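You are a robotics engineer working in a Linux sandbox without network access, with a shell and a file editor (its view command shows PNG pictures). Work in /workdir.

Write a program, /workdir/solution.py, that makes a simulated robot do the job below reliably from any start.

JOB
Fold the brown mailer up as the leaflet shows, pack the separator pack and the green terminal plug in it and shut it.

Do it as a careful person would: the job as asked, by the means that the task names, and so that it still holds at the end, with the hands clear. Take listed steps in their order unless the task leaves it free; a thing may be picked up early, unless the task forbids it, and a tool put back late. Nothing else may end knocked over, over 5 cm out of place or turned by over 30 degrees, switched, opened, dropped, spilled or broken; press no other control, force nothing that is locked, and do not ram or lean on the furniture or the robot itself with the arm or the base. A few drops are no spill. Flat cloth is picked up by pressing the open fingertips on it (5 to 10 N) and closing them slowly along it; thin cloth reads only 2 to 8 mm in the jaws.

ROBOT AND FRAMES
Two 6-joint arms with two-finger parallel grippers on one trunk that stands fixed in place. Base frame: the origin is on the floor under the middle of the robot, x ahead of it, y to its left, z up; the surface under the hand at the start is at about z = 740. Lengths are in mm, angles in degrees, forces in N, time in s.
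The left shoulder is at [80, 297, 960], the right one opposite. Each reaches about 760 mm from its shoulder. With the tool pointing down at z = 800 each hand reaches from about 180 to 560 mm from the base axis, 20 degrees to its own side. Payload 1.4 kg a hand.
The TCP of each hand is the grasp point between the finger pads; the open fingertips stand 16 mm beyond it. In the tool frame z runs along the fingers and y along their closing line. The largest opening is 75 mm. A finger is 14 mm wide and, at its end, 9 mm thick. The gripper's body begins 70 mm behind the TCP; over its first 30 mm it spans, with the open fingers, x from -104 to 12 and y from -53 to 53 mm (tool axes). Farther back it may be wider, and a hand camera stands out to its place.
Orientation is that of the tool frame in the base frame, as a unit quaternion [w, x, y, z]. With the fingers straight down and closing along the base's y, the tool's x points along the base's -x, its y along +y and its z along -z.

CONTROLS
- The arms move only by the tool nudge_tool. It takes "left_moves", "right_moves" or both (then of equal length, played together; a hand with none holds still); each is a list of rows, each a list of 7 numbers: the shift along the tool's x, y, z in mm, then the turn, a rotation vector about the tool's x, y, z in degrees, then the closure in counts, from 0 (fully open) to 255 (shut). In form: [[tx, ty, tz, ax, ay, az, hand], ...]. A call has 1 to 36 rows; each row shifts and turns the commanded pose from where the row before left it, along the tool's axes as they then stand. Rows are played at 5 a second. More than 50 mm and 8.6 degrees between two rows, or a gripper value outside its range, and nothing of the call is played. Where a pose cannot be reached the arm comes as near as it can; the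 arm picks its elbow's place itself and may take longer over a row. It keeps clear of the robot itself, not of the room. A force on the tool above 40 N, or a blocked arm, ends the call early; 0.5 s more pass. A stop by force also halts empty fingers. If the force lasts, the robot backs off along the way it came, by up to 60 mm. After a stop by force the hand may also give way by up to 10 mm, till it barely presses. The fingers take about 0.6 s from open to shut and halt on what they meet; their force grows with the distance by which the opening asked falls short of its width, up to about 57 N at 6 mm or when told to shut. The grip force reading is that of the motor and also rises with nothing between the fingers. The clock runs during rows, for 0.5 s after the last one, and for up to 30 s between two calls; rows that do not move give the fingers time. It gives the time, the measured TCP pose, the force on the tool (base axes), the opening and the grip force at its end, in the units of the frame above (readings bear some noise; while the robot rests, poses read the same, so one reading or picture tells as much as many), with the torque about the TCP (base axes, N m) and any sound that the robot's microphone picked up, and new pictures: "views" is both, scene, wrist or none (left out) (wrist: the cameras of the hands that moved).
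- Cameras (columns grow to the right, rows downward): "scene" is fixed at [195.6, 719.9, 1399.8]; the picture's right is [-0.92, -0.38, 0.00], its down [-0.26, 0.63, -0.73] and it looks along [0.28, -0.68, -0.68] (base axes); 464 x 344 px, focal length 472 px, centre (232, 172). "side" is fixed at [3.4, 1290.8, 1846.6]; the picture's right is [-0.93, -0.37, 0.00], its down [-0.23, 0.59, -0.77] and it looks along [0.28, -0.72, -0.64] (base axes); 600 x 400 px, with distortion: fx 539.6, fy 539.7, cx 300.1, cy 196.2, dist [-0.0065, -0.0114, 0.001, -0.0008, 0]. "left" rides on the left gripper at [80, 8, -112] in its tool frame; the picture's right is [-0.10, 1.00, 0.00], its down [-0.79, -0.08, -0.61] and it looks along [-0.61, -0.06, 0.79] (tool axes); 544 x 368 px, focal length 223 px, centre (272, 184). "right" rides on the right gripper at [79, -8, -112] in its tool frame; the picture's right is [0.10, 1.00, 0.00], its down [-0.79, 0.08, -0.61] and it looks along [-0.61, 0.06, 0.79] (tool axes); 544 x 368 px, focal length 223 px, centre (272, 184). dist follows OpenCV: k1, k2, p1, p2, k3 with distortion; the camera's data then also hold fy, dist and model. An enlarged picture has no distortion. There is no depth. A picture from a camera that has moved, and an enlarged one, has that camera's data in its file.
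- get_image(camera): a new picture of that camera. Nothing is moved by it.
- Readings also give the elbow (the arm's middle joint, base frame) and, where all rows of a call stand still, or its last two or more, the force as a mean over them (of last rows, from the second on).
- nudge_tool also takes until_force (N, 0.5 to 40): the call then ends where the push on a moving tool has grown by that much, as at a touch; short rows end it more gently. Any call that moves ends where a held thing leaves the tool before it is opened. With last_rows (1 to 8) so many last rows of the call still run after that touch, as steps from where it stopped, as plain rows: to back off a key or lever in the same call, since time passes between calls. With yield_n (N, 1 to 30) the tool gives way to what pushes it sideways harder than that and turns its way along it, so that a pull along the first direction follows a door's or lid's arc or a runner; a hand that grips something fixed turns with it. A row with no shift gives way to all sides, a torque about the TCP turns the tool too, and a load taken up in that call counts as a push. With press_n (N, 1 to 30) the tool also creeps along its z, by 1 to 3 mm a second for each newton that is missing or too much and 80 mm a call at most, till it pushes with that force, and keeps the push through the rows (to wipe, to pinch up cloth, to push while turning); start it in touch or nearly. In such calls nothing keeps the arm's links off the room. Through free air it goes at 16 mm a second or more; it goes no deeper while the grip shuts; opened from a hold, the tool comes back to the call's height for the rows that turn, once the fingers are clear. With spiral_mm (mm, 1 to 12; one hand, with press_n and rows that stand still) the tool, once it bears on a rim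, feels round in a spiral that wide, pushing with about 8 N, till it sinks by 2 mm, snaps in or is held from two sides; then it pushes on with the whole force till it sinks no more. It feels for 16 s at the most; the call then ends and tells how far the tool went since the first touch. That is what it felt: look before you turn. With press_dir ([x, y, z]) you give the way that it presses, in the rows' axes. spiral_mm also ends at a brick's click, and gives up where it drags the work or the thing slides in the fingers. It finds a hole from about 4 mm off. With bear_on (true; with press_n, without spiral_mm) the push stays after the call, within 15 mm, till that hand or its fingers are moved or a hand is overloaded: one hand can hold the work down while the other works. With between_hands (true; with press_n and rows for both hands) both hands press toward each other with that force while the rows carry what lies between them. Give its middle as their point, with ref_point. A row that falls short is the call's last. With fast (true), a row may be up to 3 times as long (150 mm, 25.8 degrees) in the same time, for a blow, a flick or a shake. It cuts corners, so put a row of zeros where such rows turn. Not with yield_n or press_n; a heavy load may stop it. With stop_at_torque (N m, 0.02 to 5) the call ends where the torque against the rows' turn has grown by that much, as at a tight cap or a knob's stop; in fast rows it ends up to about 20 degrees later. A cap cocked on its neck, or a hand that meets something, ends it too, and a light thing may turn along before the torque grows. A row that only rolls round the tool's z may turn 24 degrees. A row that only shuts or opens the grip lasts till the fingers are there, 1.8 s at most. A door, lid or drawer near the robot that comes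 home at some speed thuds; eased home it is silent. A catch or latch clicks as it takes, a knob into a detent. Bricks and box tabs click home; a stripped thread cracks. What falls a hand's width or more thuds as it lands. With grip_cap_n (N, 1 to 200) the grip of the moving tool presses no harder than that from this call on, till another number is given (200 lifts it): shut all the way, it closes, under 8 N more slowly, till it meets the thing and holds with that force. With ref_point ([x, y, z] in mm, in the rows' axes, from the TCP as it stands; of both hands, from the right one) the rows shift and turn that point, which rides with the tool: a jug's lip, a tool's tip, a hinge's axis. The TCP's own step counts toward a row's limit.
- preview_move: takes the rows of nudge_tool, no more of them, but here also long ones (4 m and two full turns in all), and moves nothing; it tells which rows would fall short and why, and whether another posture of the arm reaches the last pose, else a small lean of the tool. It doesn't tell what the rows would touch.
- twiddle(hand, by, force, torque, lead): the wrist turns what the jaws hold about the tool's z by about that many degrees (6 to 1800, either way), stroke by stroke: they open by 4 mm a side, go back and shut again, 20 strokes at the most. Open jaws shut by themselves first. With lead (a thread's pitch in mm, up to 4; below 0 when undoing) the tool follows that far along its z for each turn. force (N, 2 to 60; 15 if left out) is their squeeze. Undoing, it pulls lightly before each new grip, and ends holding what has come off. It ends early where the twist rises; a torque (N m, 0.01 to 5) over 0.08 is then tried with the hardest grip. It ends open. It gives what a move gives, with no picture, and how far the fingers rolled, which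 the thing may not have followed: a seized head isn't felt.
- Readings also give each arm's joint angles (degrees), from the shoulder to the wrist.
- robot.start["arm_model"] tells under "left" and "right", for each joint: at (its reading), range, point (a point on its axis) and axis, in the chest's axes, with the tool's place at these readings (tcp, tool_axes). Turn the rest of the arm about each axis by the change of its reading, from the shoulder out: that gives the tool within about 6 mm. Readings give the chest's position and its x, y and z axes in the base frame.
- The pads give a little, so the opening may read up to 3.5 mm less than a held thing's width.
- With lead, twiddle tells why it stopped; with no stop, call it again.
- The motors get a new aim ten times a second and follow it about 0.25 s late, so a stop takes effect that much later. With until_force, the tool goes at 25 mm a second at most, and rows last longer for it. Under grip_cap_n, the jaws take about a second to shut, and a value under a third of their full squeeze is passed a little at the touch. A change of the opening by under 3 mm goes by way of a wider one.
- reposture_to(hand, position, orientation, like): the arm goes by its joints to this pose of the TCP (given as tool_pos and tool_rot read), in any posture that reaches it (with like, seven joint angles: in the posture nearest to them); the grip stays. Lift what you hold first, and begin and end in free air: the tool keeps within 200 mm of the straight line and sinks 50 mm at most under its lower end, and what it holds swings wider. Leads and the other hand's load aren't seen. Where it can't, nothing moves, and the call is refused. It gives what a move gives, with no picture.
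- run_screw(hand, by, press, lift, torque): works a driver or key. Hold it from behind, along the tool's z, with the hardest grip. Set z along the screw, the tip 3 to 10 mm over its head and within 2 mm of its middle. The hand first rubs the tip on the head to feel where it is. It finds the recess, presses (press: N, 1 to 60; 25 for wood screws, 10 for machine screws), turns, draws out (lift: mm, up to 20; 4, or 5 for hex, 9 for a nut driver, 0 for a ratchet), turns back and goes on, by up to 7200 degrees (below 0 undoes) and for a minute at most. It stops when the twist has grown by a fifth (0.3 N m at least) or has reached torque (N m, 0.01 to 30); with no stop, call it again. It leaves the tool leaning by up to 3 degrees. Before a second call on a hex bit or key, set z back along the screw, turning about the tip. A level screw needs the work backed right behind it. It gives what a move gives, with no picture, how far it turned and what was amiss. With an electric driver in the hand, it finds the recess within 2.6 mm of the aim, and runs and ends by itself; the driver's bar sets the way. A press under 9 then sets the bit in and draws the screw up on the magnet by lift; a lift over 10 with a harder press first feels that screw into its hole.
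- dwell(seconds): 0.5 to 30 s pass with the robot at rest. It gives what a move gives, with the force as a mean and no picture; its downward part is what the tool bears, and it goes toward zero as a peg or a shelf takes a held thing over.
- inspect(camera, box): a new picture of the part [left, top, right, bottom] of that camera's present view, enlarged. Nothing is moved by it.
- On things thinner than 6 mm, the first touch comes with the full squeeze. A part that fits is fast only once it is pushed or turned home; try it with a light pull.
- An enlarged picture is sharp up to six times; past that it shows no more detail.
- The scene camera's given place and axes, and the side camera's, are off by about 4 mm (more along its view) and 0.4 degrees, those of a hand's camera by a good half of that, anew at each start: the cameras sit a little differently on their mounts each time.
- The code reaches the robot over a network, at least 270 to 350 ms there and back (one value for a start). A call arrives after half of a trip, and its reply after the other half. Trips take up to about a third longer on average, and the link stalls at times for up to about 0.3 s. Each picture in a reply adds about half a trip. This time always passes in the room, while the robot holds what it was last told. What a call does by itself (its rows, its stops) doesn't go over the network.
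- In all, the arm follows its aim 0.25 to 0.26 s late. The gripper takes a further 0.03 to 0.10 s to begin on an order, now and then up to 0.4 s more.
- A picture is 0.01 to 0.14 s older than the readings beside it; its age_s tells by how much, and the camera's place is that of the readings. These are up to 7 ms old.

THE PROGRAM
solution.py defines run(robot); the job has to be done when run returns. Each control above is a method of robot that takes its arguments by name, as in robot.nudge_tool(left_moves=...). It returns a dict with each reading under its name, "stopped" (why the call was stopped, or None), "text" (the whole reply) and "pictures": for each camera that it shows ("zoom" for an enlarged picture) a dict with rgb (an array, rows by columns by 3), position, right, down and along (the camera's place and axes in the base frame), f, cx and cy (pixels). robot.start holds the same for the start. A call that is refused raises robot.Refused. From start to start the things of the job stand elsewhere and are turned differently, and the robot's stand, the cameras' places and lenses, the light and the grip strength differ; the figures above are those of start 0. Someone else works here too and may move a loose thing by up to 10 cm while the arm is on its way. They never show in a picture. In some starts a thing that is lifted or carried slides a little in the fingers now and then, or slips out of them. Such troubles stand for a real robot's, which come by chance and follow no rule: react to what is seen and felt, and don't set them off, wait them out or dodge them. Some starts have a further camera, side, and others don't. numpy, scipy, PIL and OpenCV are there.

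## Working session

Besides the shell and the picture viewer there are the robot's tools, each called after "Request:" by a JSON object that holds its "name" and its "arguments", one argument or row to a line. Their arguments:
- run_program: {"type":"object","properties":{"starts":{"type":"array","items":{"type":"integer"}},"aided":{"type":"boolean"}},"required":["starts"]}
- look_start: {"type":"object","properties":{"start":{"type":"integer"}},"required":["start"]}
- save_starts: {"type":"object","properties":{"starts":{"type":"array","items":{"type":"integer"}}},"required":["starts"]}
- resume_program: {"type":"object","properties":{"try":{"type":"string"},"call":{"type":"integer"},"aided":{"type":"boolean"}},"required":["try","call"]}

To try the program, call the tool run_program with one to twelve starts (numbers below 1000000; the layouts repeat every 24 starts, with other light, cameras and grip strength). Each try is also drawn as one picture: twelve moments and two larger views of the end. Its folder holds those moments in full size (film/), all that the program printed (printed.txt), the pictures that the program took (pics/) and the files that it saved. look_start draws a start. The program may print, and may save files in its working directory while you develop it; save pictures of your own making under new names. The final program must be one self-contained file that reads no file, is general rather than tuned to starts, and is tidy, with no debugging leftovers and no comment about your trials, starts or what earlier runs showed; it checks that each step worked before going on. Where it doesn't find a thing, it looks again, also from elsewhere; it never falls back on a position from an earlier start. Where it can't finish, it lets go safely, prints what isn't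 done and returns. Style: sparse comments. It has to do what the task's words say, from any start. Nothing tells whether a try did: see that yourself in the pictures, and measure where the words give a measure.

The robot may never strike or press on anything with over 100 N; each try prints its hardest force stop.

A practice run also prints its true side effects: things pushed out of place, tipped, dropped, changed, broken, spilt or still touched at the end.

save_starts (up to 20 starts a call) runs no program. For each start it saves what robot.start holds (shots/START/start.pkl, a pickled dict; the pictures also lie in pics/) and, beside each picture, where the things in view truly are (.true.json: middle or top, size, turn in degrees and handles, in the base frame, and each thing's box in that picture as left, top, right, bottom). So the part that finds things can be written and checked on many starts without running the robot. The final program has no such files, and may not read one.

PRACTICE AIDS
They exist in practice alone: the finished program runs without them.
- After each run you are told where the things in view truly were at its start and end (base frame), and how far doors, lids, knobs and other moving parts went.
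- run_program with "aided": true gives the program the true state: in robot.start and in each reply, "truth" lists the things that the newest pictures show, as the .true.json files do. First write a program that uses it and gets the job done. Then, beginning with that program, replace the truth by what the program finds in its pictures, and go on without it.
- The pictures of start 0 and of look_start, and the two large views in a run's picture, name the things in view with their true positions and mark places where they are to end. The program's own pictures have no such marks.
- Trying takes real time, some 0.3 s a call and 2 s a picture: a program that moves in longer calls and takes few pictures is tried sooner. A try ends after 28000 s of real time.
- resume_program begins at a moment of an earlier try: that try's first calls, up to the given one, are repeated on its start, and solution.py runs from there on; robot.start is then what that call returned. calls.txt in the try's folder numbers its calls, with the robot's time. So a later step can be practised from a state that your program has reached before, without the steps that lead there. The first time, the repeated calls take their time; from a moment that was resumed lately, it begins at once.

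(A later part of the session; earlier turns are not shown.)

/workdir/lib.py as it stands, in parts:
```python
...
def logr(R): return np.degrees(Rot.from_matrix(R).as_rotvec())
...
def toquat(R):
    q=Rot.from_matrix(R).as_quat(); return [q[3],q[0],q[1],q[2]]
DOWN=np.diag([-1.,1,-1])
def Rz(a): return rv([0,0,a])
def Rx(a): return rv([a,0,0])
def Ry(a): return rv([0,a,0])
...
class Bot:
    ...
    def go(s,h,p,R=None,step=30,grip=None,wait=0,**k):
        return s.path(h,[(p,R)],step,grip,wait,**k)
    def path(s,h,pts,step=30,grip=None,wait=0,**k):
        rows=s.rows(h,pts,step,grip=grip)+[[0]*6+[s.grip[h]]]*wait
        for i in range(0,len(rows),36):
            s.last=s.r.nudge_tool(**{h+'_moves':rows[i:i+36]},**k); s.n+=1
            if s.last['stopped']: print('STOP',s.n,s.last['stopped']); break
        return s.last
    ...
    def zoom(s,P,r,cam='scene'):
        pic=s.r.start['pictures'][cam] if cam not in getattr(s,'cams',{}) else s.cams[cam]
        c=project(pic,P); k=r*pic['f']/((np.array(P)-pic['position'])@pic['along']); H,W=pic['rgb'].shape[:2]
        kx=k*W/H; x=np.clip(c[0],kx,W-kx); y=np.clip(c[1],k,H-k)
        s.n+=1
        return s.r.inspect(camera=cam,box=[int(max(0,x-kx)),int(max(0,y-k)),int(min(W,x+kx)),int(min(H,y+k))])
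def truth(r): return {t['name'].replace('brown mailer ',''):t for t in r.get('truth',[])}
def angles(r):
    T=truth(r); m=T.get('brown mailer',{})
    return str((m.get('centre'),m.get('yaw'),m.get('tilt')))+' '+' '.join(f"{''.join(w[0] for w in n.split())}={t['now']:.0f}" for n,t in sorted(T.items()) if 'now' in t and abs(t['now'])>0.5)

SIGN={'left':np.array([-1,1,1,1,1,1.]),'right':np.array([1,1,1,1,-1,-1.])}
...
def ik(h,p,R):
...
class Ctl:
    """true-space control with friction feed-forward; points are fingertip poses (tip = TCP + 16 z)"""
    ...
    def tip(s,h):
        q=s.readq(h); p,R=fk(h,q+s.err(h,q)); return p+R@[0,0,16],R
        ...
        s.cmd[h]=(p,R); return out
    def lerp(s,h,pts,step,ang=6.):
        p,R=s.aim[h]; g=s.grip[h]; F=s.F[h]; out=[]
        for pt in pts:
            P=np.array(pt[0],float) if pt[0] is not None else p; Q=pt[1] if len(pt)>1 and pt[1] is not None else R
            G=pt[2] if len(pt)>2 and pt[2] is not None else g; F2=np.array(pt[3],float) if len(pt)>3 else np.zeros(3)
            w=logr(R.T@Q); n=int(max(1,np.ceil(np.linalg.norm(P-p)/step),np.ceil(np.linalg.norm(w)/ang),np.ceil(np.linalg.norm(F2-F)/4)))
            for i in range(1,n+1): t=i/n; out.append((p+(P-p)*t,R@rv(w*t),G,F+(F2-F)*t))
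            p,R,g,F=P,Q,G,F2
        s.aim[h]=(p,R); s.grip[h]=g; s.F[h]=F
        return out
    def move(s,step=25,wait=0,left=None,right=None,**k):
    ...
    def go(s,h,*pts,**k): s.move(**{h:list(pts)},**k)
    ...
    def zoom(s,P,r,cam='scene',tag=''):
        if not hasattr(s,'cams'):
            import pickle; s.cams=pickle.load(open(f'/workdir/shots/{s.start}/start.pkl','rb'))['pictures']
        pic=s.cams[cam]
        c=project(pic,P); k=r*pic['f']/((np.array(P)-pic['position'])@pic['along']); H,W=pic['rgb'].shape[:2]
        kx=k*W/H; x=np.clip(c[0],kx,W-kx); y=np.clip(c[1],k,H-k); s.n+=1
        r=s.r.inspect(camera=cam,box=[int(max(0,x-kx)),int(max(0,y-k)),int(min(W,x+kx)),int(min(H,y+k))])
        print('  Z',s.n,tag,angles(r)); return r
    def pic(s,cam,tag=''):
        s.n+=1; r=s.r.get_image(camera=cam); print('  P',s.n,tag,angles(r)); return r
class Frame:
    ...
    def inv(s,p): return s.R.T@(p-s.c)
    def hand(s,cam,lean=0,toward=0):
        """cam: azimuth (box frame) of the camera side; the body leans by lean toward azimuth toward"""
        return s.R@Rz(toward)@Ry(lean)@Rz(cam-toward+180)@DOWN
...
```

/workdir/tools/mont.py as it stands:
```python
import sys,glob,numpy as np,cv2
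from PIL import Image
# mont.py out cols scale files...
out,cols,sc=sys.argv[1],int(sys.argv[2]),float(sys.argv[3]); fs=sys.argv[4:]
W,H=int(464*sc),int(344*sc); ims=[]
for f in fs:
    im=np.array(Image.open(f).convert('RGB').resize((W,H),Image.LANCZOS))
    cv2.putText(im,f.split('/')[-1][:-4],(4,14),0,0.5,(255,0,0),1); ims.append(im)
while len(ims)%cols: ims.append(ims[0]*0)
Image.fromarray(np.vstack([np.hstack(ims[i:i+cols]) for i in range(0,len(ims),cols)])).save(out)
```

```bash
cd /workdir && cat > solution.py <<'E'
import sys,time,pickle; sys.path.insert(0,'/workdir')
from lib import *
def run(robot):
    c=Ctl(robot,{h:pickle.load(open(f'/workdir/cal22_{h}.pkl','rb')) for h in SIGN}); c.start=22
    B=Frame([365,-53.3],-98.0); h='right'
    c.move(left=[(B(-220,0,150),)])
    for lean,cap,u in ((20,14,50),(20,10,45),(20,18,55),(35,8,50)):
        def H(a): return B.R@Rx(-a)@Ry(lean)@Rz(180)@DOWN
        sg=np.sign((H(0)@[0,1,0])@(B.R@[0,-1,0])); tx=5*np.sign(lean)
        def R(u,v,z,a,w,g,F=(0,0,0)): return (B(u,v,z)-H(a)@[tx,-sg*w/2,0],H(a),g,B.R@np.array(F,float))
        def show(t):
            p,Q=c.tip('right'); w=c.last['right_grip_width']
            print(t,B.inv(p+Q@[tx,sg*w/2,0]),B.inv(p+Q@[tx,-sg*w/2,0]),B.R.T@c.last['right_force'],w,c.last['right_grip_force'],angles(c.last))
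        c.ff[h]=1
        c.go(h,R(u,-42,40,-1.3,75,0),R(u,-42,7,-1.3,75,0),step=15,wait=1,grip_cap_n=200); c.settle(h)
        c.ff[h]=0
        c.go(h,R(u,-42,2,-1.3,75,0,(0,0,-14)),wait=1)
        g=255; c.go(h,R(u,-42,2,-1.3,72,g,(0,0,-14)),wait=5,grip_cap_n=cap)
        show('shut')
        w=c.last['right_grip_width']; a=35
        c.go(h,*[R(u,-42,2,k,w-k*.07,g,(0,0,-14)) for k in (5,11,17,23,29,35)],views='wrist'); show(a)
        c.go(h,R(u,-42,2,a,75,0,(0,0,-12)),wait=2); c.go(h,R(u,-42,40,a,75,0)); r=c.pic('scene')
        m=truth(r)['brown mailer']; B=Frame(m['centre'],m['yaw'])
        a0=truth(r)['front wall']['now']
        if a0>5.5: break
    c.ff[h]=1
    HR=B.hand(0,30,-90); HL=B.hand(180,35,135)
    c.move(right=[(B(45,-130,60),HR,255)],left=[(B(-45,25,60),HL,255),(B(-45,25,8),)],grip_cap_n=200)
    c.ff['left']=0; c.go('left',(B(-45,25,2),None,None,(0,0,-12)),wait=1); c.show('left','hold',B)
    def arc(a,r=60): return B(45,-53.4-r*np.cos(np.radians(a)),1+r*np.sin(np.radians(a)))-HR@[0,0,-5]+B.R@[0,-5,0]
    c.go(h,(B(45,-130,5),),wait=1); c.settle(h); c.go(h,(B(45,-112,2),),step=8); c.show(h,'under',B); c.zoom(B(0,-60,30),130)
    last=a0
    for a in (25,40,60,90,110,125):
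        c.go(h,*[(arc(k),) for k in np.arange(a,last,-8)[::-1]],wait=2); c.show(h,a,B); c.zoom(B(0,-60,30),130)
        if a==90: robot.dwell(seconds=10); c.n+=1
        c.go(h,*[(arc(k),) for k in np.arange(a,max(a-60,8),-8)],wait=2); c.show(h,'back',B); r=c.zoom(B(0,-60,30),130)
        last=max(a-60,8)
    for i in range(2): robot.dwell(seconds=15); c.pic('scene')
E
```

```text
(no output)
```

Request:
{"name": "run_program", "arguments": {
  "starts": [22],
  "aided": true
}}

```text
start 22: the program crashed; ended at 38 s after 21 calls; force stops 0; side effects: none; picture: runs/015_start22/film.png
truly, at the start (base frame, mm): brown mailer middle [365.0, -53.0, 741.0], turned -98.0 degrees; separator pack middle [488.0, 231.0, 749.0], turned 111.0 degrees; brown mailer inside top [369.0, -54.0, 742.0], turned -98.0 degrees; green terminal plug middle [605.0, -225.0, 749.0], turned -74.0 degrees; brown mailer left front ear middle [298.0, 64.0, 741.0], turned to -0.0 degrees (shut 90.0, open 0.0); brown mailer left wall top middle [385.0, 94.0, 741.0], turned to 0.0 degrees (shut 90.0, open 0.0); brown mailer left outer wall middle [381.0, 62.0, 741.0], turned to -0.0 degrees (shut 90.0, open 0.0); brown mailer left inner wall middle [389.0, 125.0, 741.0], turned to 0.0 degrees (shut 90.0, open 0.0); brown mailer front wall middle [283.0, -42.0, 741.0], turned to 0.0 degrees (shut 90.0, open 0.0); brown mailer left back ear middle [461.0, 42.0, 741.0], turned to 0.0 degrees (shut 90.0, open 0.0); brown mailer back wall middle [448.0, -64.0, 741.0], turned to -0.0 degrees (shut 90.0, open 0.0); brown mailer left lid wing middle [544.0, 23.0, 741.0], turned to 0.0 degrees (shut 90.0, open 0.0); brown mailer right front ear middle [269.0, -148.0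, 741.0], turned to -0.0 degrees (shut 90.0, open 0.0); brown mailer right outer wall middle [349.0, -168.0, 741.0], turned to -0.0 degrees (shut 90.0, open 0.0); brown mailer lid middle [529.0, -76.0, 741.0], turned to -0.0 degrees (shut 90.0, open 0.0); brown mailer right inner wall middle [340.0, -231.0, 741.0], turned to 0.0 degrees (shut 90.0, open 0.0)
truly, at the end (base frame, mm): brown mailer middle [366.0, -54.0, 741.0], turned -99.0 degrees; separator pack middle [488.0, 231.0, 749.0], turned 111.0 degrees; brown mailer inside top [370.0, -55.0, 742.0], turned -99.0 degrees; green terminal plug middle [605.0, -225.0, 749.0], turned -74.0 degrees; brown mailer front wall middle [285.0, -41.0, 746.0], turned to 10.5 degrees (shut 90.0, open 0.0); brown mailer right front ear middle [269.0, -147.0, 746.0], turned to 0.0 degrees (shut 90.0, open 0.0); brown mailer right outer wall middle [347.0, -169.0, 741.0], turned to 0.0 degrees (shut 90.0, open 0.0); brown mailer right wall top middle [342.0, -200.0, 741.0], turned to 0.0 degrees (shut 90.0, open 0.0); brown mailer right inner wall middle [337.0, -232.0, 741.0], turned to 0.0 degrees (shut 90.0, open 0.0); brown mailer left inner wall middle [395.0, 124.0, 741.0], turned to -0.0 degrees (shut 90.0, open 0.0); brown mailer right back ear middle [430.0, -173.0, 741.0], turned to 0.0 degrees (shut 90.0, open 0.0); brown mailer left front ear middle [303.0, 64.0, 746.0], turned to -0.0 degrees (shut 90.0, open 0.0); brown mailer back wall middle [449.0, -68.0, 741.0], turned to -0.0 degrees (shut 90.0, open 0.0); brown mailer left wall top middle [390.0, 92.0, 741.0], turned to -0.0 degrees (shut 90.0, open 0.0); brown mailer left outer wall middle [385.0, 60.0, 741.0], turned to 0.2 degrees (shut 90.0, open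 0.0); brown mailer left back ear middle [464.0, 38.0, 741.0], turned to 0.4 degrees (shut 90.0, open 0.0)
truly, parts that move: brown mailer left front ear turns from 90 (shut) to 0 (open) degrees: -0 at the start, -0 to -0 on the way, -0 at the end; brown mailer left wall top turns from 90 (shut) to 0 (open) degrees: 0 at the start, 0 to 0 on the way, -0 at the end; brown mailer left outer wall turns from 90 (shut) to 0 (open) degrees: -0 at the start, -0 to 0.2 on the way, 0.2 at the end; brown mailer left inner wall turns from 90 (shut) to 0 (open) degrees: 0 at the start, 0 to 0 on the way, -0 at the end; brown mailer front wall turns from 90 (shut) to 0 (open) degrees: 0 at the start, 0 to 10.5 on the way, 10.5 at the end; brown mailer left back ear turns from 90 (shut) to 0 (open) degrees: 0 at the start, 0 to 0.4 on the way, 0.4 at the end; brown mailer back wall turns from 90 (shut) to 0 (open) degrees: -0 at the start, -0 to -0 on the way, -0 at the end; brown mailer left lid wing turns from 90 (shut) to 0 (open) degrees: 0 at the start, 0 to 0 on the way, 0 at the end
shut [  54.9 -113.5    0.4] [ 54.5 -51.6   1.1] [ 0.7 -3.2 13.9] 61.9 9.5 ([364.0, -53.0, 741.0], -98.0, 0) fw=1
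35 [ 56.4 -72.8  14.9] [ 56.5 -47.1  -1. ] [ 1.2 -4.   9.8] 30.2 0.2 ([363.0, -53.0, 741.0], -98.0, 0) fw=1
  P 9  ([364.0, -53.0, 741.0], -98.0, 0) fw=1
shut [  49.9 -114.    -0.4] [ 49.7 -49.2   0.8] [ 1.4 -2.7 14.8] 64.8 9.3 ([363.0, -53.0, 741.0], -98.0, 0) fw=1
35 [ 51.6 -90.2  27.8] [ 52.3 -46.2  -0.9] [ 0.8 -5.  12.9] 52.6 0.0 ([366.0, -54.0, 741.0], -99.0, 0) fw=10
  P 20  ([366.0, -54.0, 741.0], -99.0, 0) fw=10
LIMIT left [397.7 -13.5 800. ] [ 35.9  76.5  23.1  93.3  57.4 -65.7] -5.0444806426495745
LIMIT left [397.7 -13.5 782.7] [ 35.9  73.8  29.2  87.6  57.4 -65.7] -0.594333919386159
Traceback (most recent call last):
  File "solution.py", line 28, in run
    c.move(right=[(B(45,-130,60),HR,255)],left=[(B(-45,25,60),HL,255),(B(-45,25,8),)],grip_cap_n=200)
    ~~~~~~^^^^^^^^^^^^^^^^^^^^^^^^^^^^^^^^^^^^^^^^^^^^^^^^^^^^^^^^^^^^^^^^^^^^^^^^^^^^^^^^^^^^^^^^^^^
  File "/workdir/lib.py", line 134, in move
    s.last=s.r.nudge_tool(**{a:v[i:i+36] for a,v in rows.items()},**k); s.n+=1
           ~~~~~~~~~~~~~~^^^^^^^^^^^^^^^^^^^^^^^^^^^^^^^^^^^^^^^^^^^^^
Refused: row 17 steps farther than a row can; nothing moved
```

```bash
cd /workdir && sed -i 's/HL=B.hand(180,35,135)/HL=B.hand(180,35,190)/; s/((20,14,50),(20,10,45)/((20,10,45),(20,10,50)/' solution.py && sed -i 's/def lerp(s,h,pts,step,ang=6.)/def lerp(s,h,pts,step,ang=5.5)/' lib.py && cat > tools/reach.py <<'E'
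import sys; sys.path.insert(0,'/workdir')
from lib import *
for c in ((280,0),(330,0),(380,0)):
  B=Frame(c,-90); print('centre',c)
  for P in ((0,-60,40),(0,60,40),(90,0,40),(-60,0,40),(0,130,100)):
    print(' P',P,end=' ')
    for t in range(0,360,45):
        best=0
        for l in range(0,91,5):
            if max(ik('right',B(*P)-B.hand(cam,l,t)@[0,0,16],B.hand(cam,l,t))[1] for cam in range(0,360,30))>3: best=l
            else: break
        print(f'{t}:{best}',end=' ')
    print()
E
python3 tools/reach.py
```

```text
centre (280, 0)
 P (0, -60, 40) 0:70 45:85 90:50 135:30 180:35 225:60 270:85 315:65 
 P (0, 60, 40) 0:80 45:70 90:30 135:20 180:25 225:65 270:85 315:65 
 P (90, 0, 40) 0:85 45:75 90:45 135:35 180:45 225:75 270:80 315:55 
 P (-60, 0, 40) 0:75 45:80 90:30 135:20 180:25 225:45 270:85 315:70 
 P (0, 130, 100) 0:90 45:45 90:10 135:10 180:15 225:60 270:85 315:80 
centre (330, 0)
 P (0, -60, 40) 0:75 45:80 90:40 135:30 180:30 225:60 270:85 315:65 
 P (0, 60, 40) 0:85 45:55 90:20 135:15 180:20 225:65 270:85 315:70 
 P (90, 0, 40) 0:85 45:65 90:35 135:30 180:40 225:80 270:75 315:60 
 P (-60, 0, 40) 0:80 45:70 90:25 135:15 180:20 225:50 270:85 315:70 
 P (0, 130, 100) 0:90 45:25 90:5 135:5 180:5 225:65 270:90 315:80 
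centre (380, 0)
 P (0, -60, 40) 0:80 45:70 90:30 135:20 180:25 225:65 270:85 315:65 
 P (0, 60, 40) 0:90 45:40 90:10 135:10 180:15 225:65 270:85 315:75 
 P (90, 0, 40) 0:85 45:60 90:30 135:25 180:40 225:80 270:75 315:65 
 P (-60, 0, 40) 0:85 45:60 90:15 135:10 180:15 225:50 270:85 315:75 
 P (0, 130, 100) 0:0 45:0 90:0 135:0 180:0 225:0 270:0 315:0 
```

Request:
{"name": "run_program", "arguments": {
  "starts": [22],
  "aided": true
}}

```text
start 22: the program ran to its end; ended at 128 s after 56 calls; force stops 0; side effects: none; picture: runs/016_start22/film.png
truly, at the start (base frame, mm): brown mailer middle [365.0, -53.0, 741.0], turned -98.0 degrees; separator pack middle [488.0, 231.0, 749.0], turned 111.0 degrees; brown mailer inside top [369.0, -54.0, 742.0], turned -98.0 degrees; green terminal plug middle [605.0, -225.0, 749.0], turned -74.0 degrees; brown mailer left front ear middle [298.0, 64.0, 741.0], turned to -0.0 degrees (shut 90.0, open 0.0); brown mailer left wall top middle [385.0, 94.0, 741.0], turned to 0.0 degrees (shut 90.0, open 0.0); brown mailer left outer wall middle [381.0, 62.0, 741.0], turned to -0.0 degrees (shut 90.0, open 0.0); brown mailer left inner wall middle [389.0, 125.0, 741.0], turned to 0.0 degrees (shut 90.0, open 0.0); brown mailer front wall middle [283.0, -42.0, 741.0], turned to 0.0 degrees (shut 90.0, open 0.0); brown mailer left back ear middle [461.0, 42.0, 741.0], turned to 0.0 degrees (shut 90.0, open 0.0); brown mailer back wall middle [448.0, -64.0, 741.0], turned to -0.0 degrees (shut 90.0, open 0.0); brown mailer left lid wing middle [544.0, 23.0, 741.0], turned to 0.0 degrees (shut 90.0, open 0.0); brown mailer right front ear middle [269.0, -148.0, 741.0], turned to -0.0 degrees (shut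 90.0, open 0.0); brown mailer right outer wall middle [349.0, -168.0, 741.0], turned to -0.0 degrees (shut 90.0, open 0.0); brown mailer lid middle [529.0, -76.0, 741.0], turned to -0.0 degrees (shut 90.0, open 0.0); brown mailer right inner wall middle [340.0, -231.0, 741.0], turned to 0.0 degrees (shut 90.0, open 0.0)
truly, at the end (base frame, mm): brown mailer middle [363.0, -54.0, 741.0], turned -99.0 degrees; separator pack middle [488.0, 231.0, 749.0], turned 111.0 degrees; brown mailer inside top [367.0, -54.0, 742.0], turned -99.0 degrees; green terminal plug middle [605.0, -225.0, 749.0], turned -74.0 degrees; brown mailer front wall middle [281.0, -41.0, 747.0], turned to 10.7 degrees (shut 90.0, open 0.0); brown mailer left front ear middle [299.0, 65.0, 746.0], turned to -0.0 degrees (shut 90.0, open 0.0); brown mailer right front ear middle [266.0, -147.0, 746.0], turned to 0.0 degrees (shut 90.0, open 0.0); brown mailer left wall top middle [385.0, 93.0, 741.0], turned to -0.0 degrees (shut 90.0, open 0.0); brown mailer left outer wall middle [381.0, 61.0, 741.0], turned to 0.0 degrees (shut 90.0, open 0.0); brown mailer left inner wall middle [390.0, 124.0, 741.0], turned to -0.0 degrees (shut 90.0, open 0.0); brown mailer right outer wall middle [345.0, -168.0, 741.0], turned to 0.0 degrees (shut 90.0, open 0.0); brown mailer right wall top middle [340.0, -200.0, 741.0], turned to 0.0 degrees (shut 90.0, open 0.0); brown mailer left back ear middle [460.0, 39.0, 741.0], turned to 0.2 degrees (shut 90.0, open 0.0); brown mailer right inner wall middle [335.0, -232.0, 741.0], turned to 0.0 degrees (shut 90.0, open 0.0); brown mailer back wall middle [445.0, -67.0, 741.0], turned to -0.0 degrees (shut 90.0, open 0.0); brown mailer right back ear middle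 [427.0, -172.0, 741.0], turned to 0.0 degrees (shut 90.0, open 0.0)
truly, parts that move: brown mailer left front ear turns from 90 (shut) to 0 (open) degrees: -0 at the start, -0 to -0 on the way, -0 at the end; brown mailer left wall top turns from 90 (shut) to 0 (open) degrees: 0 at the start, 0 to 0 on the way, -0 at the end; brown mailer left outer wall turns from 90 (shut) to 0 (open) degrees: -0 at the start, -0 to 0.1 on the way, 0 at the end; brown mailer left inner wall turns from 90 (shut) to 0 (open) degrees: 0 at the start, 0 to 0 on the way, -0 at the end; brown mailer front wall turns from 90 (shut) to 0 (open) degrees: 0 at the start, 0 to 10.7 on the way, 10.7 at the end; brown mailer left back ear turns from 90 (shut) to 0 (open) degrees: 0 at the start, 0 to 0.2 on the way, 0.2 at the end; brown mailer back wall turns from 90 (shut) to 0 (open) degrees: -0 at the start, -0 to -0 on the way, -0 at the end; brown mailer left lid wing turns from 90 (shut) to 0 (open) degrees: 0 at the start, 0 to 0.1 on the way, 0.1 at the end
) fw=1
  P 9  ([362.0, -53.0, 741.0], -98.0, 0) fw=1
shut [  54.4 -114.    -0.3] [ 54.  -47.7   1.1] [ 0.4 -3.  13.6] 66.3 6.3 ([361.0, -53.0, 741.0], -98.0, 0) fw=1
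35 [ 56.2 -69.8  13.1] [ 56.  -48.1  -0.2] [-0.6 -3.8  8.5] 25.4 0.1 ([361.0, -53.0, 741.0], -99.0, 0) fw=11
  P 18  ([363.0, -54.0, 741.0], -99.0, 0) fw=11
hold l t 42.6 p [-130.5  -45.6   77.1] e [-85.5 -70.6  75.1] dR [-26.2  14.7  45. ] F [ 0.2  3.8 -1.3] w 0.0
under r t 49.2 p [  41.7 -102.5   30.6] e [-3.3  9.5 28.6] dR [-19.6   7.4  -0.4] F [ 3.1 -1.6  0.9] w 0.0
  Z 27  ([363.0, -54.0, 741.0], -99.0, 0) fw=11
25 r t 51.2 p [ 35.2 -88.5  50.5] e [-9.8 21.8 28.5] dR [-20.4   8.7  -0.9] F [-0.6 -0.8 -2.6] w 0.0
  Z 29  ([363.0, -54.0, 741.0], -99.0, 0) fw=11
back r t 53.5 p [  34.  -102.7   38.4] e [-11.   12.4  32.4] dR [-20.4   8.8   0.5] F [0.2 0.5 2.2] w 0.0
  Z 31  ([363.0, -54.0, 741.0], -99.0, 0) fw=11
40 r t 55.9 p [ 38.4 -78.8  58.6] e [-6.6 23.1 23.3] dR [-20.8   8.8  -0.8] F [-0.7 -0.9 -2.9] w 0.0
  Z 33  ([363.0, -54.0, 741.0], -99.0, 0) fw=11
back r t 58.3 p [  34.1 -100.2   45.5] e [-10.9  13.4  32.3] dR [-20.4   8.9   0.2] F [1.  0.5 3.1] w 0.0
  Z 35  ([363.0, -54.0, 741.0], -99.0, 0) fw=11
60 r t 61.4 p [ 36.7 -58.   69.3] e [-8.3 27.9 20.6] dR [-20.3   9.3  -0.7] F [ 1.2 -2.1 -1.7] w 0.0
  Z 37  ([363.0, -54.0, 741.0], -99.0, 0) fw=11
back r t 64.4 p [ 34.  -99.8  42.7] e [-11.   14.8  33.5] dR [-19.8   8.8   0.3] F [ 1.  -0.   2.4] w 0.0
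  Z 39  ([363.0, -54.0, 741.0], -99.0, 0) fw=11
90 r t 68.3 p [ 33.8 -29.   67.3] e [-11.2  26.9  10.6] dR [-20.2   9.9  -0.8] F [ 3.7 -2.8  0.1] w 0.0
  Z 41  ([363.0, -54.0, 741.0], -99.0, 0) fw=11
back r t 82.3 p [ 41.3 -87.3  48.7] e [-3.7 18.3 18.5] dR [-20.7   7.1  -0.2] F [-3.4  1.9 -1.3] w 0.0
  Z 44  ([363.0, -54.0, 741.0], -99.0, 0) fw=11
110 r t 85.9 p [ 35.2 -13.3  54.9] e [-9.8 22.1  1.9] dR [-20.5   9.   -0.5] F [ 3.7 -3.1  1.1] w 0.0
  Z 46  ([363.0, -54.0, 741.0], -99.0, 0) fw=11
back r t 89.2 p [ 40.7 -69.3  56.7] e [-4.3 21.8 11.5] dR [-20.8   7.4  -0.3] F [-2.4  2.6 -2.2] w 0.0
  Z 48  ([363.0, -54.0, 741.0], -99.0, 0) fw=11
125 r t 92.2 p [ 34.2 -10.7  51.5] e [-10.8  10.8   5.6] dR [-20.4   9.   -0.6] F [ 3.3 -3.8  1.4] w 0.0
  Z 50  ([363.0, -54.0, 741.0], -99.0, 0) fw=11
back r t 95.5 p [ 38.7 -57.   76.4] e [-6.3 20.4 23.7] dR [-20.3   8.8  -0.4] F [-4.1  2.9 -0.5] w 0.0
  Z 52  ([363.0, -54.0, 741.0], -99.0, 0) fw=11
  P 53  ([363.0, -54.0, 741.0], -99.0, 0) fw=11
  P 54  ([363.0, -54.0, 741.0], -99.0, 0) fw=11
```

```bash
cd /workdir && cat > solution.py <<'E'
import sys,time,pickle; sys.path.insert(0,'/workdir')
from lib import *
def run(robot):
    c=Ctl(robot,{h:pickle.load(open(f'/workdir/cal22_{h}.pkl','rb')) for h in SIGN}); c.start=22
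    B=Frame([363,-54],-99.0); h='right'
    p,R=c.cmd[h]; c.last=robot.reposture_to(hand=h,position=list(p+[0,0,30]),orientation=toquat(R)); c.cmd[h]=(p+[0,0,30],R)
    c.aim[h]=c.tip(h)
    def H(a): return B.hand(0,90-a,-90)
    def arc(a,r=45): return B(40,-53.4-r*np.cos(np.radians(a)),1+r*np.sin(np.radians(a)))
    n=B.R@Rx(-35)@[0,0,1]
    c.go(h,(B(40,-125,50),H(35),150),(B(40,-125,8)+n*19.5,),wait=1,grip_cap_n=200); c.settle(h); c.show(h,'pre',B)
    c.go(h,(B(40,-122,1.5)+n*19.5,),(B(40,-100,1.5)+n*19.5,),step=8); c.show(h,'under',B); c.zoom(B(0,-60,30),130)
    c.go(h,(arc(35),H(35),255),step=8,wait=3); c.show(h,'pinched',B); c.zoom(B(0,-60,30),130)
    last=35
    for a in (35,60,90,110,125):
        c.go(h,*[(arc(k),H(k),255) for k in np.arange(a,last-1,-5)[::-1]],wait=2); c.show(h,a,B); print(B.R.T@c.last['right_wrist_torque']*100); c.zoom(B(0,-60,30),130)
        c.go(h,(None,None,0 if a>40 else 130),wait=4); c.show(h,'open',B); print(B.R.T@c.last['right_wrist_torque']*100); r=c.zoom(B(0,-60,30),130)
        if a==90:
            robot.dwell(seconds=20); c.n+=1; c.zoom(B(0,-60,30),130)
            c.go(h,(None,None,255),wait=4); robot.dwell(seconds=20); c.n+=1; c.zoom(B(0,-60,30),130);c.go(h,(None,None,0),wait=4); c.zoom(B(0,-60,30),130)
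        if a<125: c.go(h,(None,None,255),wait=4)
        last=a
    for i in range(2): robot.dwell(seconds=15); c.pic('scene')
E
```

```text
(no output)
```

Request:
{"name": "resume_program", "arguments": {
  "try": "016_start22",
  "call": 18,
  "aided": true
}}

```text
start 22: the program ran to its end; ended at 161 s after 45 calls; force stops 0; side effects: none; picture: runs/017_start22/film.png
truly, at the start (base frame, mm): brown mailer middle [365.0, -53.0, 741.0], turned -98.0 degrees; separator pack middle [488.0, 231.0, 749.0], turned 111.0 degrees; brown mailer inside top [369.0, -54.0, 742.0], turned -98.0 degrees; green terminal plug middle [605.0, -225.0, 749.0], turned -74.0 degrees; brown mailer left front ear middle [298.0, 64.0, 741.0], turned to -0.0 degrees (shut 90.0, open 0.0); brown mailer left wall top middle [385.0, 94.0, 741.0], turned to 0.0 degrees (shut 90.0, open 0.0); brown mailer left outer wall middle [381.0, 62.0, 741.0], turned to -0.0 degrees (shut 90.0, open 0.0); brown mailer left inner wall middle [389.0, 125.0, 741.0], turned to 0.0 degrees (shut 90.0, open 0.0); brown mailer front wall middle [283.0, -42.0, 741.0], turned to 0.0 degrees (shut 90.0, open 0.0); brown mailer left back ear middle [461.0, 42.0, 741.0], turned to 0.0 degrees (shut 90.0, open 0.0); brown mailer back wall middle [448.0, -64.0, 741.0], turned to -0.0 degrees (shut 90.0, open 0.0); brown mailer left lid wing middle [544.0, 23.0, 741.0], turned to 0.0 degrees (shut 90.0, open 0.0); brown mailer right front ear middle [269.0, -148.0, 741.0], turned to -0.0 degrees (shut 90.0, open 0.0); brown mailer right outer wall middle [349.0, -168.0, 741.0], turned to -0.0 degrees (shut 90.0, open 0.0); brown mailer lid middle [529.0, -76.0, 741.0], turned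 to -0.0 degrees (shut 90.0, open 0.0); brown mailer right inner wall middle [340.0, -231.0, 741.0], turned to 0.0 degrees (shut 90.0, open 0.0)
truly, at the end (base frame, mm): brown mailer middle [363.0, -53.0, 741.0], turned -99.0 degrees; separator pack middle [488.0, 231.0, 749.0], turned 111.0 degrees; brown mailer inside top [367.0, -54.0, 742.0], turned -99.0 degrees; green terminal plug middle [605.0, -225.0, 749.0], turned -74.0 degrees; brown mailer front wall middle [281.0, -41.0, 745.0], turned to 7.1 degrees (shut 90.0, open 0.0); brown mailer back wall middle [445.0, -66.0, 741.0], turned to -0.0 degrees (shut 90.0, open 0.0); brown mailer right outer wall middle [345.0, -168.0, 741.0], turned to 0.0 degrees (shut 90.0, open 0.0); brown mailer right front ear middle [266.0, -147.0, 745.0], turned to 0.0 degrees (shut 90.0, open 0.0); brown mailer right back ear middle [428.0, -171.0, 741.0], turned to 0.0 degrees (shut 90.0, open 0.0); brown mailer right wall top middle [341.0, -200.0, 741.0], turned to 0.0 degrees (shut 90.0, open 0.0); brown mailer left outer wall middle [380.0, 62.0, 741.0], turned to 0.2 degrees (shut 90.0, open 0.0); brown mailer left front ear middle [298.0, 65.0, 745.0], turned to -0.0 degrees (shut 90.0, open 0.0); brown mailer left back ear middle [459.0, 40.0, 741.0], turned to 0.0 degrees (shut 90.0, open 0.0); brown mailer right inner wall middle [336.0, -231.0, 741.0], turned to 0.0 degrees (shut 90.0, open 0.0); brown mailer left inner wall middle [389.0, 125.0, 741.0], turned to -0.0 degrees (shut 90.0, open 0.0); brown mailer left wall top middle [385.0, 93.0, 741.0], turned to -0.0 degrees (shut 90.0, open 0.0)
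truly, parts that move: brown mailer left front ear turns from 90 (shut) to 0 (open) degrees: -0 at the start, -0 to -0 on the way, -0 at the end; brown mailer left wall top turns from 90 (shut) to 0 (open) degrees: 0 at the start, 0 to 0 on the way, -0 at the end; brown mailer left outer wall turns from 90 (shut) to 0 (open) degrees: -0 at the start, -0 to 0.3 on the way, 0.2 at the end; brown mailer left inner wall turns from 90 (shut) to 0 (open) degrees: 0 at the start, 0 to 0 on the way, -0 at the end; brown mailer front wall turns from 90 (shut) to 0 (open) degrees: 0 at the start, 0 to 7.1 on the way, 7.1 at the end; brown mailer left back ear turns from 90 (shut) to 0 (open) degrees: 0 at the start, 0 to 0 on the way, 0 at the end; brown mailer back wall turns from 90 (shut) to 0 (open) degrees: -0 at the start, -0 to -0 on the way, -0 at the end; brown mailer left lid wing turns from 90 (shut) to 0 (open) degrees: 0 at the start, 0 to 0 on the way, 0 at the end
pre r t 44.1 p [  39.7 -109.2   60.5] e [-0.3  4.6 36.6] dR [-39.8  10.3   0.5] F [-0.4  1.  -2.1] w 31.1
under r t 45.7 p [ 40.7 -85.7  51.1] e [ 0.7  3.1 33.6] dR [-39.3  10.7   0.2] F [ 3.3 -2.4  0.6] w 31.1
  Z 7  ([363.0, -53.0, 741.0], -99.0, 0) fw=7
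pinched r t 47.9 p [ 41.9 -82.6  53.4] e [ 1.9  7.7 26.6] dR [-39.8  10.2   0.5] F [-0.9 -0.3 -2.7] w 0.0
  Z 9  ([363.0, -53.0, 741.0], -99.0, 0) fw=7
35 r t 49.7 p [ 41.8 -82.5  53.5] e [ 1.8  7.7 26.7] dR [-39.8  10.2   0.4] F [-1.5 -0.3 -2.2] w 0.0
[ 3.3 -1.5 -6. ]
  Z 11  ([363.0, -53.0, 741.0], -99.0, 0) fw=7
open r t 52.2 p [ 41.7 -82.4  53.7] e [ 1.7  7.8 26.9] dR [-39.8  10.2   0.4] F [-0.6  0.4 -1.3] w 37.4
[ 0.  0. -5.]
  Z 13  ([363.0, -53.0, 741.0], -99.0, 0) fw=7
60 r t 57.0 p [ 25.4 -58.   64.9] e [-14.6  17.9  25. ] dR [-39.2  13.    0.3] F [ 2.7 -3.5  0.3] w 0.0
[ 3.1 -0.5 -4. ]
  Z 16  ([363.0, -53.0, 741.0], -99.0, 0) fw=7
open r t 59.7 p [ 25.8 -58.5  64.4] e [-14.2  17.4  24.5] dR [-39.6  12.8   0.7] F [ 3.  -3.6  0.6] w 75.1
[ 6.1 -0.  -5. ]
  Z 18  ([363.0, -53.0, 741.0], -99.0, 0) fw=7
90 r t 64.9 p [ 22.4 -41.   48.9] e [-17.6  12.4   2.9] dR [-38.7  11.6   2.1] F [ 2.4 -3.8  1. ] w 0.0
[ 8.4 -1.7 -1. ]
  Z 21  ([363.0, -53.0, 741.0], -99.0, 0) fw=7
open r t 67.6 p [ 21.9 -41.4  49.6] e [-18.1  12.    3.6] dR [-38.9  11.9   2. ] F [ 2.6 -6.   0.9] w 74.9
[10.8 -4.4 -4. ]
  Z 23  ([363.0, -53.0, 741.0], -99.0, 0) fw=7
  Z 25  ([363.0, -53.0, 741.0], -99.0, 0) fw=7
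  Z 28  ([363.0, -53.0, 741.0], -99.0, 0) fw=7
  Z 30  ([363.0, -53.0, 741.0], -99.0, 0) fw=7
110 r t 119.0 p [ 14.5 -27.5  33.6] e [-25.5  10.5  -9.6] dR [-23.8  13.9   1.8] F [ 3.6 -7.8  0.3] w 0.2
[32.6 11.2  5. ]
  Z 33  ([363.0, -53.0, 741.0], -99.0, 0) fw=7
open r t 121.7 p [ 11.6 -25.8  33.9] e [-28.4  12.2  -9.4] dR [-23.6  14.6   1.9] F [ 4.  -6.5  0.2] w 74.9
[38.  22.2 -2. ]
  Z 35  ([363.0, -53.0, 741.0], -99.0, 0) fw=7
125 r t 125.7 p [ 11.6 -25.6  33.8] e [-28.4   2.   -4.1] dR [-8.7 14.7 -0.1] F [ 2.8 -4.4  1. ] w 0.0
[35.  21.7  6. ]
  Z 38  ([363.0, -53.0, 741.0], -99.0, 0) fw=7
open r t 128.4 p [ 11.6 -25.6  33.7] e [-28.4   2.   -4.2] dR [-8.7 14.7 -0.1] F [ 2.4 -4.8  0. ] w 74.9
[35.2 20.8 -1. ]
  Z 40  ([363.0, -53.0, 741.0], -99.0, 0) fw=7
  P 41  ([363.0, -53.0, 741.0], -99.0, 0) fw=7
  P 42  ([363.0, -53.0, 741.0], -99.0, 0) fw=7
```

```bash
cd /workdir && cat tools/last.sh; ls runs/017_start22/pics | head -5; tools/last.sh 3 1 0 3; cat tools/marg.py
```

```text
#!/bin/bash
# montage of the last run's pictures: last.sh cols scale [skip] [count]
cd /workdir; d=${D:-$(ls -d runs/*|tail -1)}; python3 tools/mont.py view/a.png ${1:-4} ${2:-1} $(ls $d/pics/*.png | grep -v /000_ | tail -n +${3:-1} | head -${4:-16}); date +%T
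024_scene.json
024_scene.png
033_zoom.json
033_zoom.png
036_zoom.json
08:17:34
import sys,pickle,re; sys.path.insert(0,'/workdir')
from hand import *
log=pickle.load(open('runs/007_start22/log.pkl','rb')); o=[]
for (pl,Rl),ql,P0,PR,HR,t in log:
    A=cloud('left',*fk('left',ql)); m=re.search(r'\(row (\d+): ([^;]*); short by ([\d.]+)',t)
    k=int(m[1])-1 if m else 31
    g=[]
    for j in range(31):
        d,a,b=gap(A,cloud('right',P0+(PR-P0)*j/30-HR@[0,0,16],HR)); g.append(d)
        if d<3 or j==k-1: break
    o.append(f"{k}:{j} {d:.0f} {a}/{b}")
print(' | '.join(o))
```

View /workdir/runs/017_start22/film.png

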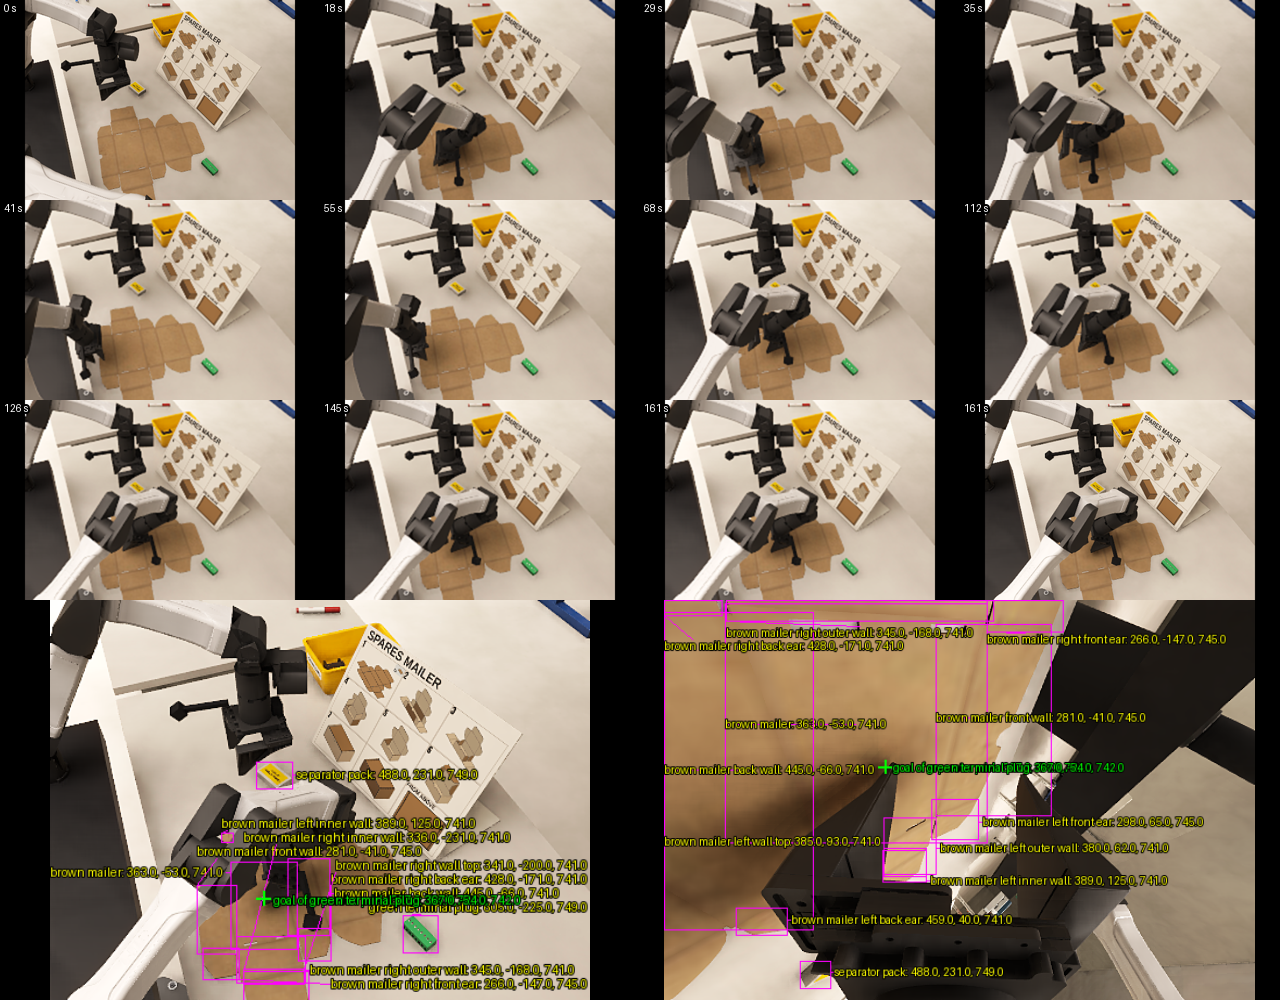

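```bash
cd /workdir && cat > solution.py <<'E'
import sys,time,pickle,re; sys.path.insert(0,'/workdir')
from lib import *
def run(robot):
    c=Ctl(robot,{h:np.zeros(30) for h in SIGN})
    B=Frame([0,0],-90.0)
    c.move(left=[([250,400,1000],)],right=[([350,-200,900],B.hand(0))])
    def prev(h,poses):
        p,R=c.cmd[h]; out=[]
        for P,Q in poses:
            P=P-Q@[0,0,16]; out.append([*map(float,R.T@(P-p)),*map(float,logr(R.T@Q)),0]); p,R=P,Q
        return robot.preview_move(**{h+'_moves':out})['text']
    t0=time.time()
    print(prev('right',[(np.array([250,-100,790.]),B.hand(0,l,-90)) for l in range(0,70,5)]))
    for cam,tw in ((0,-90),(-90,-90),(-45,-45),(45,-45)):
      for y in (0,-100,-200):
        o=[]
        for x in (200,250,300,350):
            t=prev('right',[(np.array([x,y,760.]),B.hand(cam,l,tw)) for l in range(0,85,5)])
            m=re.search(r'\(row (\d+): ([^;]*); short by ([\d.]+)',t)
            o.append(f'{x}:{(int(m[1])-2)*5} {m[2][:28]}' if m else f'{x}:ok')
        print(cam,tw,y,o)
    print(time.time()-t0,robot.dwell(seconds=.5)['time_s'])
E
```

```text
(no output)
```

Request:
{"name": "run_program", "arguments": {
  "starts": [22]
}}

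```text
start 22: the program ran to its end; ended at 20 s after 51 calls; force stops 0; side effects: none; picture: runs/018_start22/film.png
truly, at the start (base frame, mm): brown mailer middle [365.0, -53.0, 741.0], turned -98.0 degrees; separator pack middle [488.0, 231.0, 749.0], turned 111.0 degrees; brown mailer inside top [369.0, -54.0, 742.0], turned -98.0 degrees; green terminal plug middle [605.0, -225.0, 749.0], turned -74.0 degrees; brown mailer left front ear middle [298.0, 64.0, 741.0], turned to -0.0 degrees (shut 90.0, open 0.0); brown mailer left wall top middle [385.0, 94.0, 741.0], turned to 0.0 degrees (shut 90.0, open 0.0); brown mailer left outer wall middle [381.0, 62.0, 741.0], turned to -0.0 degrees (shut 90.0, open 0.0); brown mailer left inner wall middle [389.0, 125.0, 741.0], turned to 0.0 degrees (shut 90.0, open 0.0); brown mailer front wall middle [283.0, -42.0, 741.0], turned to 0.0 degrees (shut 90.0, open 0.0); brown mailer left back ear middle [461.0, 42.0, 741.0], turned to 0.0 degrees (shut 90.0, open 0.0); brown mailer back wall middle [448.0, -64.0, 741.0], turned to -0.0 degrees (shut 90.0, open 0.0); brown mailer left lid wing middle [544.0, 23.0, 741.0], turned to 0.0 degrees (shut 90.0, open 0.0); brown mailer right front ear middle [269.0, -148.0, 741.0], turned to -0.0 degrees (shut 90.0, open 0.0); brown mailer right outer wall middle [349.0, -168.0, 741.0], turned to -0.0 degrees (shut 90.0, open 0.0); brown mailer lid middle [529.0, -76.0, 741.0], turned to -0.0 degrees (shut 90.0, open 0.0); brown mailer right inner wall middle [340.0, -231.0, 741.0], turned to 0.0 degrees (shut 90.0, open 0.0)
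truly, at the end (base frame, mm): brown mailer middle [365.0, -53.0, 741.0], turned -98.0 degrees; separator pack middle [488.0, 231.0, 749.0], turned 111.0 degrees; brown mailer inside top [369.0, -54.0, 742.0], turned -98.0 degrees; green terminal plug middle [605.0, -225.0, 749.0], turned -74.0 degrees; brown mailer right wall top middle [345.0, -200.0, 741.0], turned to 0.0 degrees (shut 90.0, open 0.0); brown mailer right inner wall middle [340.0, -231.0, 741.0], turned to 0.0 degrees (shut 90.0, open 0.0); brown mailer right outer wall middle [349.0, -168.0, 741.0], turned to -0.0 degrees (shut 90.0, open 0.0); brown mailer right back ear middle [431.0, -170.0, 741.0], turned to 0.0 degrees (shut 90.0, open 0.0); brown mailer right front ear middle [269.0, -148.0, 741.0], turned to -0.0 degrees (shut 90.0, open 0.0); brown mailer right lid wing middle [517.0, -175.0, 741.0], turned to 0.0 degrees (shut 90.0, open 0.0); brown mailer back wall middle [448.0, -64.0, 741.0], turned to -0.0 degrees (shut 90.0, open 0.0); brown mailer front wall middle [283.0, -42.0, 741.0], turned to 0.0 degrees (shut 90.0, open 0.0); brown mailer lid middle [529.0, -76.0, 741.0], turned to -0.0 degrees (shut 90.0, open 0.0); brown mailer left outer wall middle [381.0, 62.0, 741.0], turned to -0.0 degrees (shut 90.0, open 0.0); brown mailer left back ear middle [461.0, 42.0, 741.0], turned to 0.0 degrees (shut 90.0, open 0.0); brown mailer left front ear middle [298.0, 64.0, 741.0], turned to -0.0 degrees (shut 90.0, open 0.0)
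truly, parts that move: brown mailer left front ear turns from 90 (shut) to 0 (open) degrees: -0 at the start, -0 to -0 on the way, -0 at the end; brown mailer left wall top turns from 90 (shut) to 0 (open) degrees: 0 at the start, 0 to 0 on the way, 0 at the end; brown mailer left outer wall turns from 90 (shut) to 0 (open) degrees: -0 at the start, -0 to -0 on the way, -0 at the end; brown mailer left inner wall turns from 90 (shut) to 0 (open) degrees: 0 at the start, 0 to 0 on the way, 0 at the end; brown mailer front wall turns from 90 (shut) to 0 (open) degrees: 0 at the start, 0 to 0 on the way, 0 at the end; brown mailer left back ear turns from 90 (shut) to 0 (open) degrees: 0 at the start, 0 to 0 on the way, 0 at the end; brown mailer back wall turns from 90 (shut) to 0 (open) degrees: -0 at the start, -0 to -0 on the way, -0 at the end; brown mailer left lid wing turns from 90 (shut) to 0 (open) degrees: 0 at the start, 0 to 0 on the way, 0 at the end
right hand would fall short: row 6, 7, 8, 9, 10, 11, 12, 13, 14 (row 6: the arm would meet the robot's body; short by 2.0 mm and 6.0 degrees; no clear posture reaches the last pose from here)
0 -90 0 ['200:-5 the arm would meet the robot', '250:20 the arm would meet the robot', '300:45 the arm would meet the robot', '350:55 the arm would meet the robot']
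0 -90 -100 ['200:-5 the arm would meet the robot', '250:20 the arm would meet the robot', '300:45 the arm would meet the robot', '350:55 the arm would meet the robot']
0 -90 -200 ['200:-5 the arm would meet the robot', '250:20 the arm would meet the robot', '300:45 the arm would meet the robot', '350:55 the arm would meet the robot']
-90 -90 0 ['200:15 the arm would meet the robot', '250:15 the arm would meet the robot', '300:20 the arm would meet the robot', '350:65 the arm would meet the robot']
-90 -90 -100 ['200:15 the arm would meet the robot', '250:15 the arm would meet the robot', '300:20 the arm would meet the robot', '350:65 the arm would meet the robot']
-90 -90 -200 ['200:5 the arm would meet the robot', '250:15 the arm would meet the robot', '300:20 the arm would meet the robot', '350:65 joint 4 at its end (1 is at ']
-45 -45 0 ['200:-5 the arm would meet the robot', '250:15 the arm would meet the robot', '300:65 the arm would meet the robot', "350:70 the arm can't take that pose"]
-45 -45 -100 ['200:-5 the arm would meet the robot', '250:15 the arm would meet the robot', '300:60 joint 4 at its end (1 is at ', '350:65 joint 4 at its end (1 is at ']
-45 -45 -200 ['200:-5 the arm would meet the robot', '250:15 the arm would meet the robot', '300:55 joint 3 at its end (1 is at ', '350:65 joint 4 at its end (1 is at ']
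45 -45 0 ['200:-5 the arm would meet the robot', '250:-5 the arm would meet the robot', '300:35 the arm would meet the robot', '350:55 the arm would meet the robot']
45 -45 -100 ['200:-5 the arm would meet the robot', '250:-5 the arm would meet the robot', '300:35 the arm would meet the robot', "350:55 the arm can't take that pose"]
45 -45 -200 ['200:-5 the arm would meet the robot', '250:-5 the arm would meet the robot', '300:35 the arm would meet the robot', '350:55 joint 3, 4 at its end (1 is ']
20.046561241149902 19.4
```

```bash
cd /workdir
cat > solution.py <<'E'
import sys,time,pickle; sys.path.insert(0,'/workdir')
from lib import *
def run(robot):
    c=Ctl(robot,{h:pickle.load(open(f'/workdir/cal22_{h}.pkl','rb')) for h in SIGN}); c.start=22
    B=Frame([365,-53.3],-98.0); h='right'
    c.move(left=[(B(-300,0,200),)])
    for F in (4,8):
        c.ff[h]=1
        H=Rz(0)@DOWN
        c.go(h,(B(0,0,40),H,0),(B(0,0,6),),step=15,wait=1); c.settle(h); c.ff[h]=0
        c.go(h,(B(0,0,2),None,None,(0,0,-F)),wait=1); c.show(h,'down',B)
        for k in (1,2):
            P=B.c+(np.array([385,-120,740])-B.c)*k/2+[0,0,2]
            c.go(h,(P,Rz(23*k)@H,None,(0,0,-F)),step=8,wait=1); c.show(h,'drag',B); r=c.pic('scene')
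        c.go(h,(P+[0,0,40],)); r=c.pic('scene')
        m=truth(r)['brown mailer']; B=Frame(m['centre'],m['yaw'])
E
```

```text
(no output)
```

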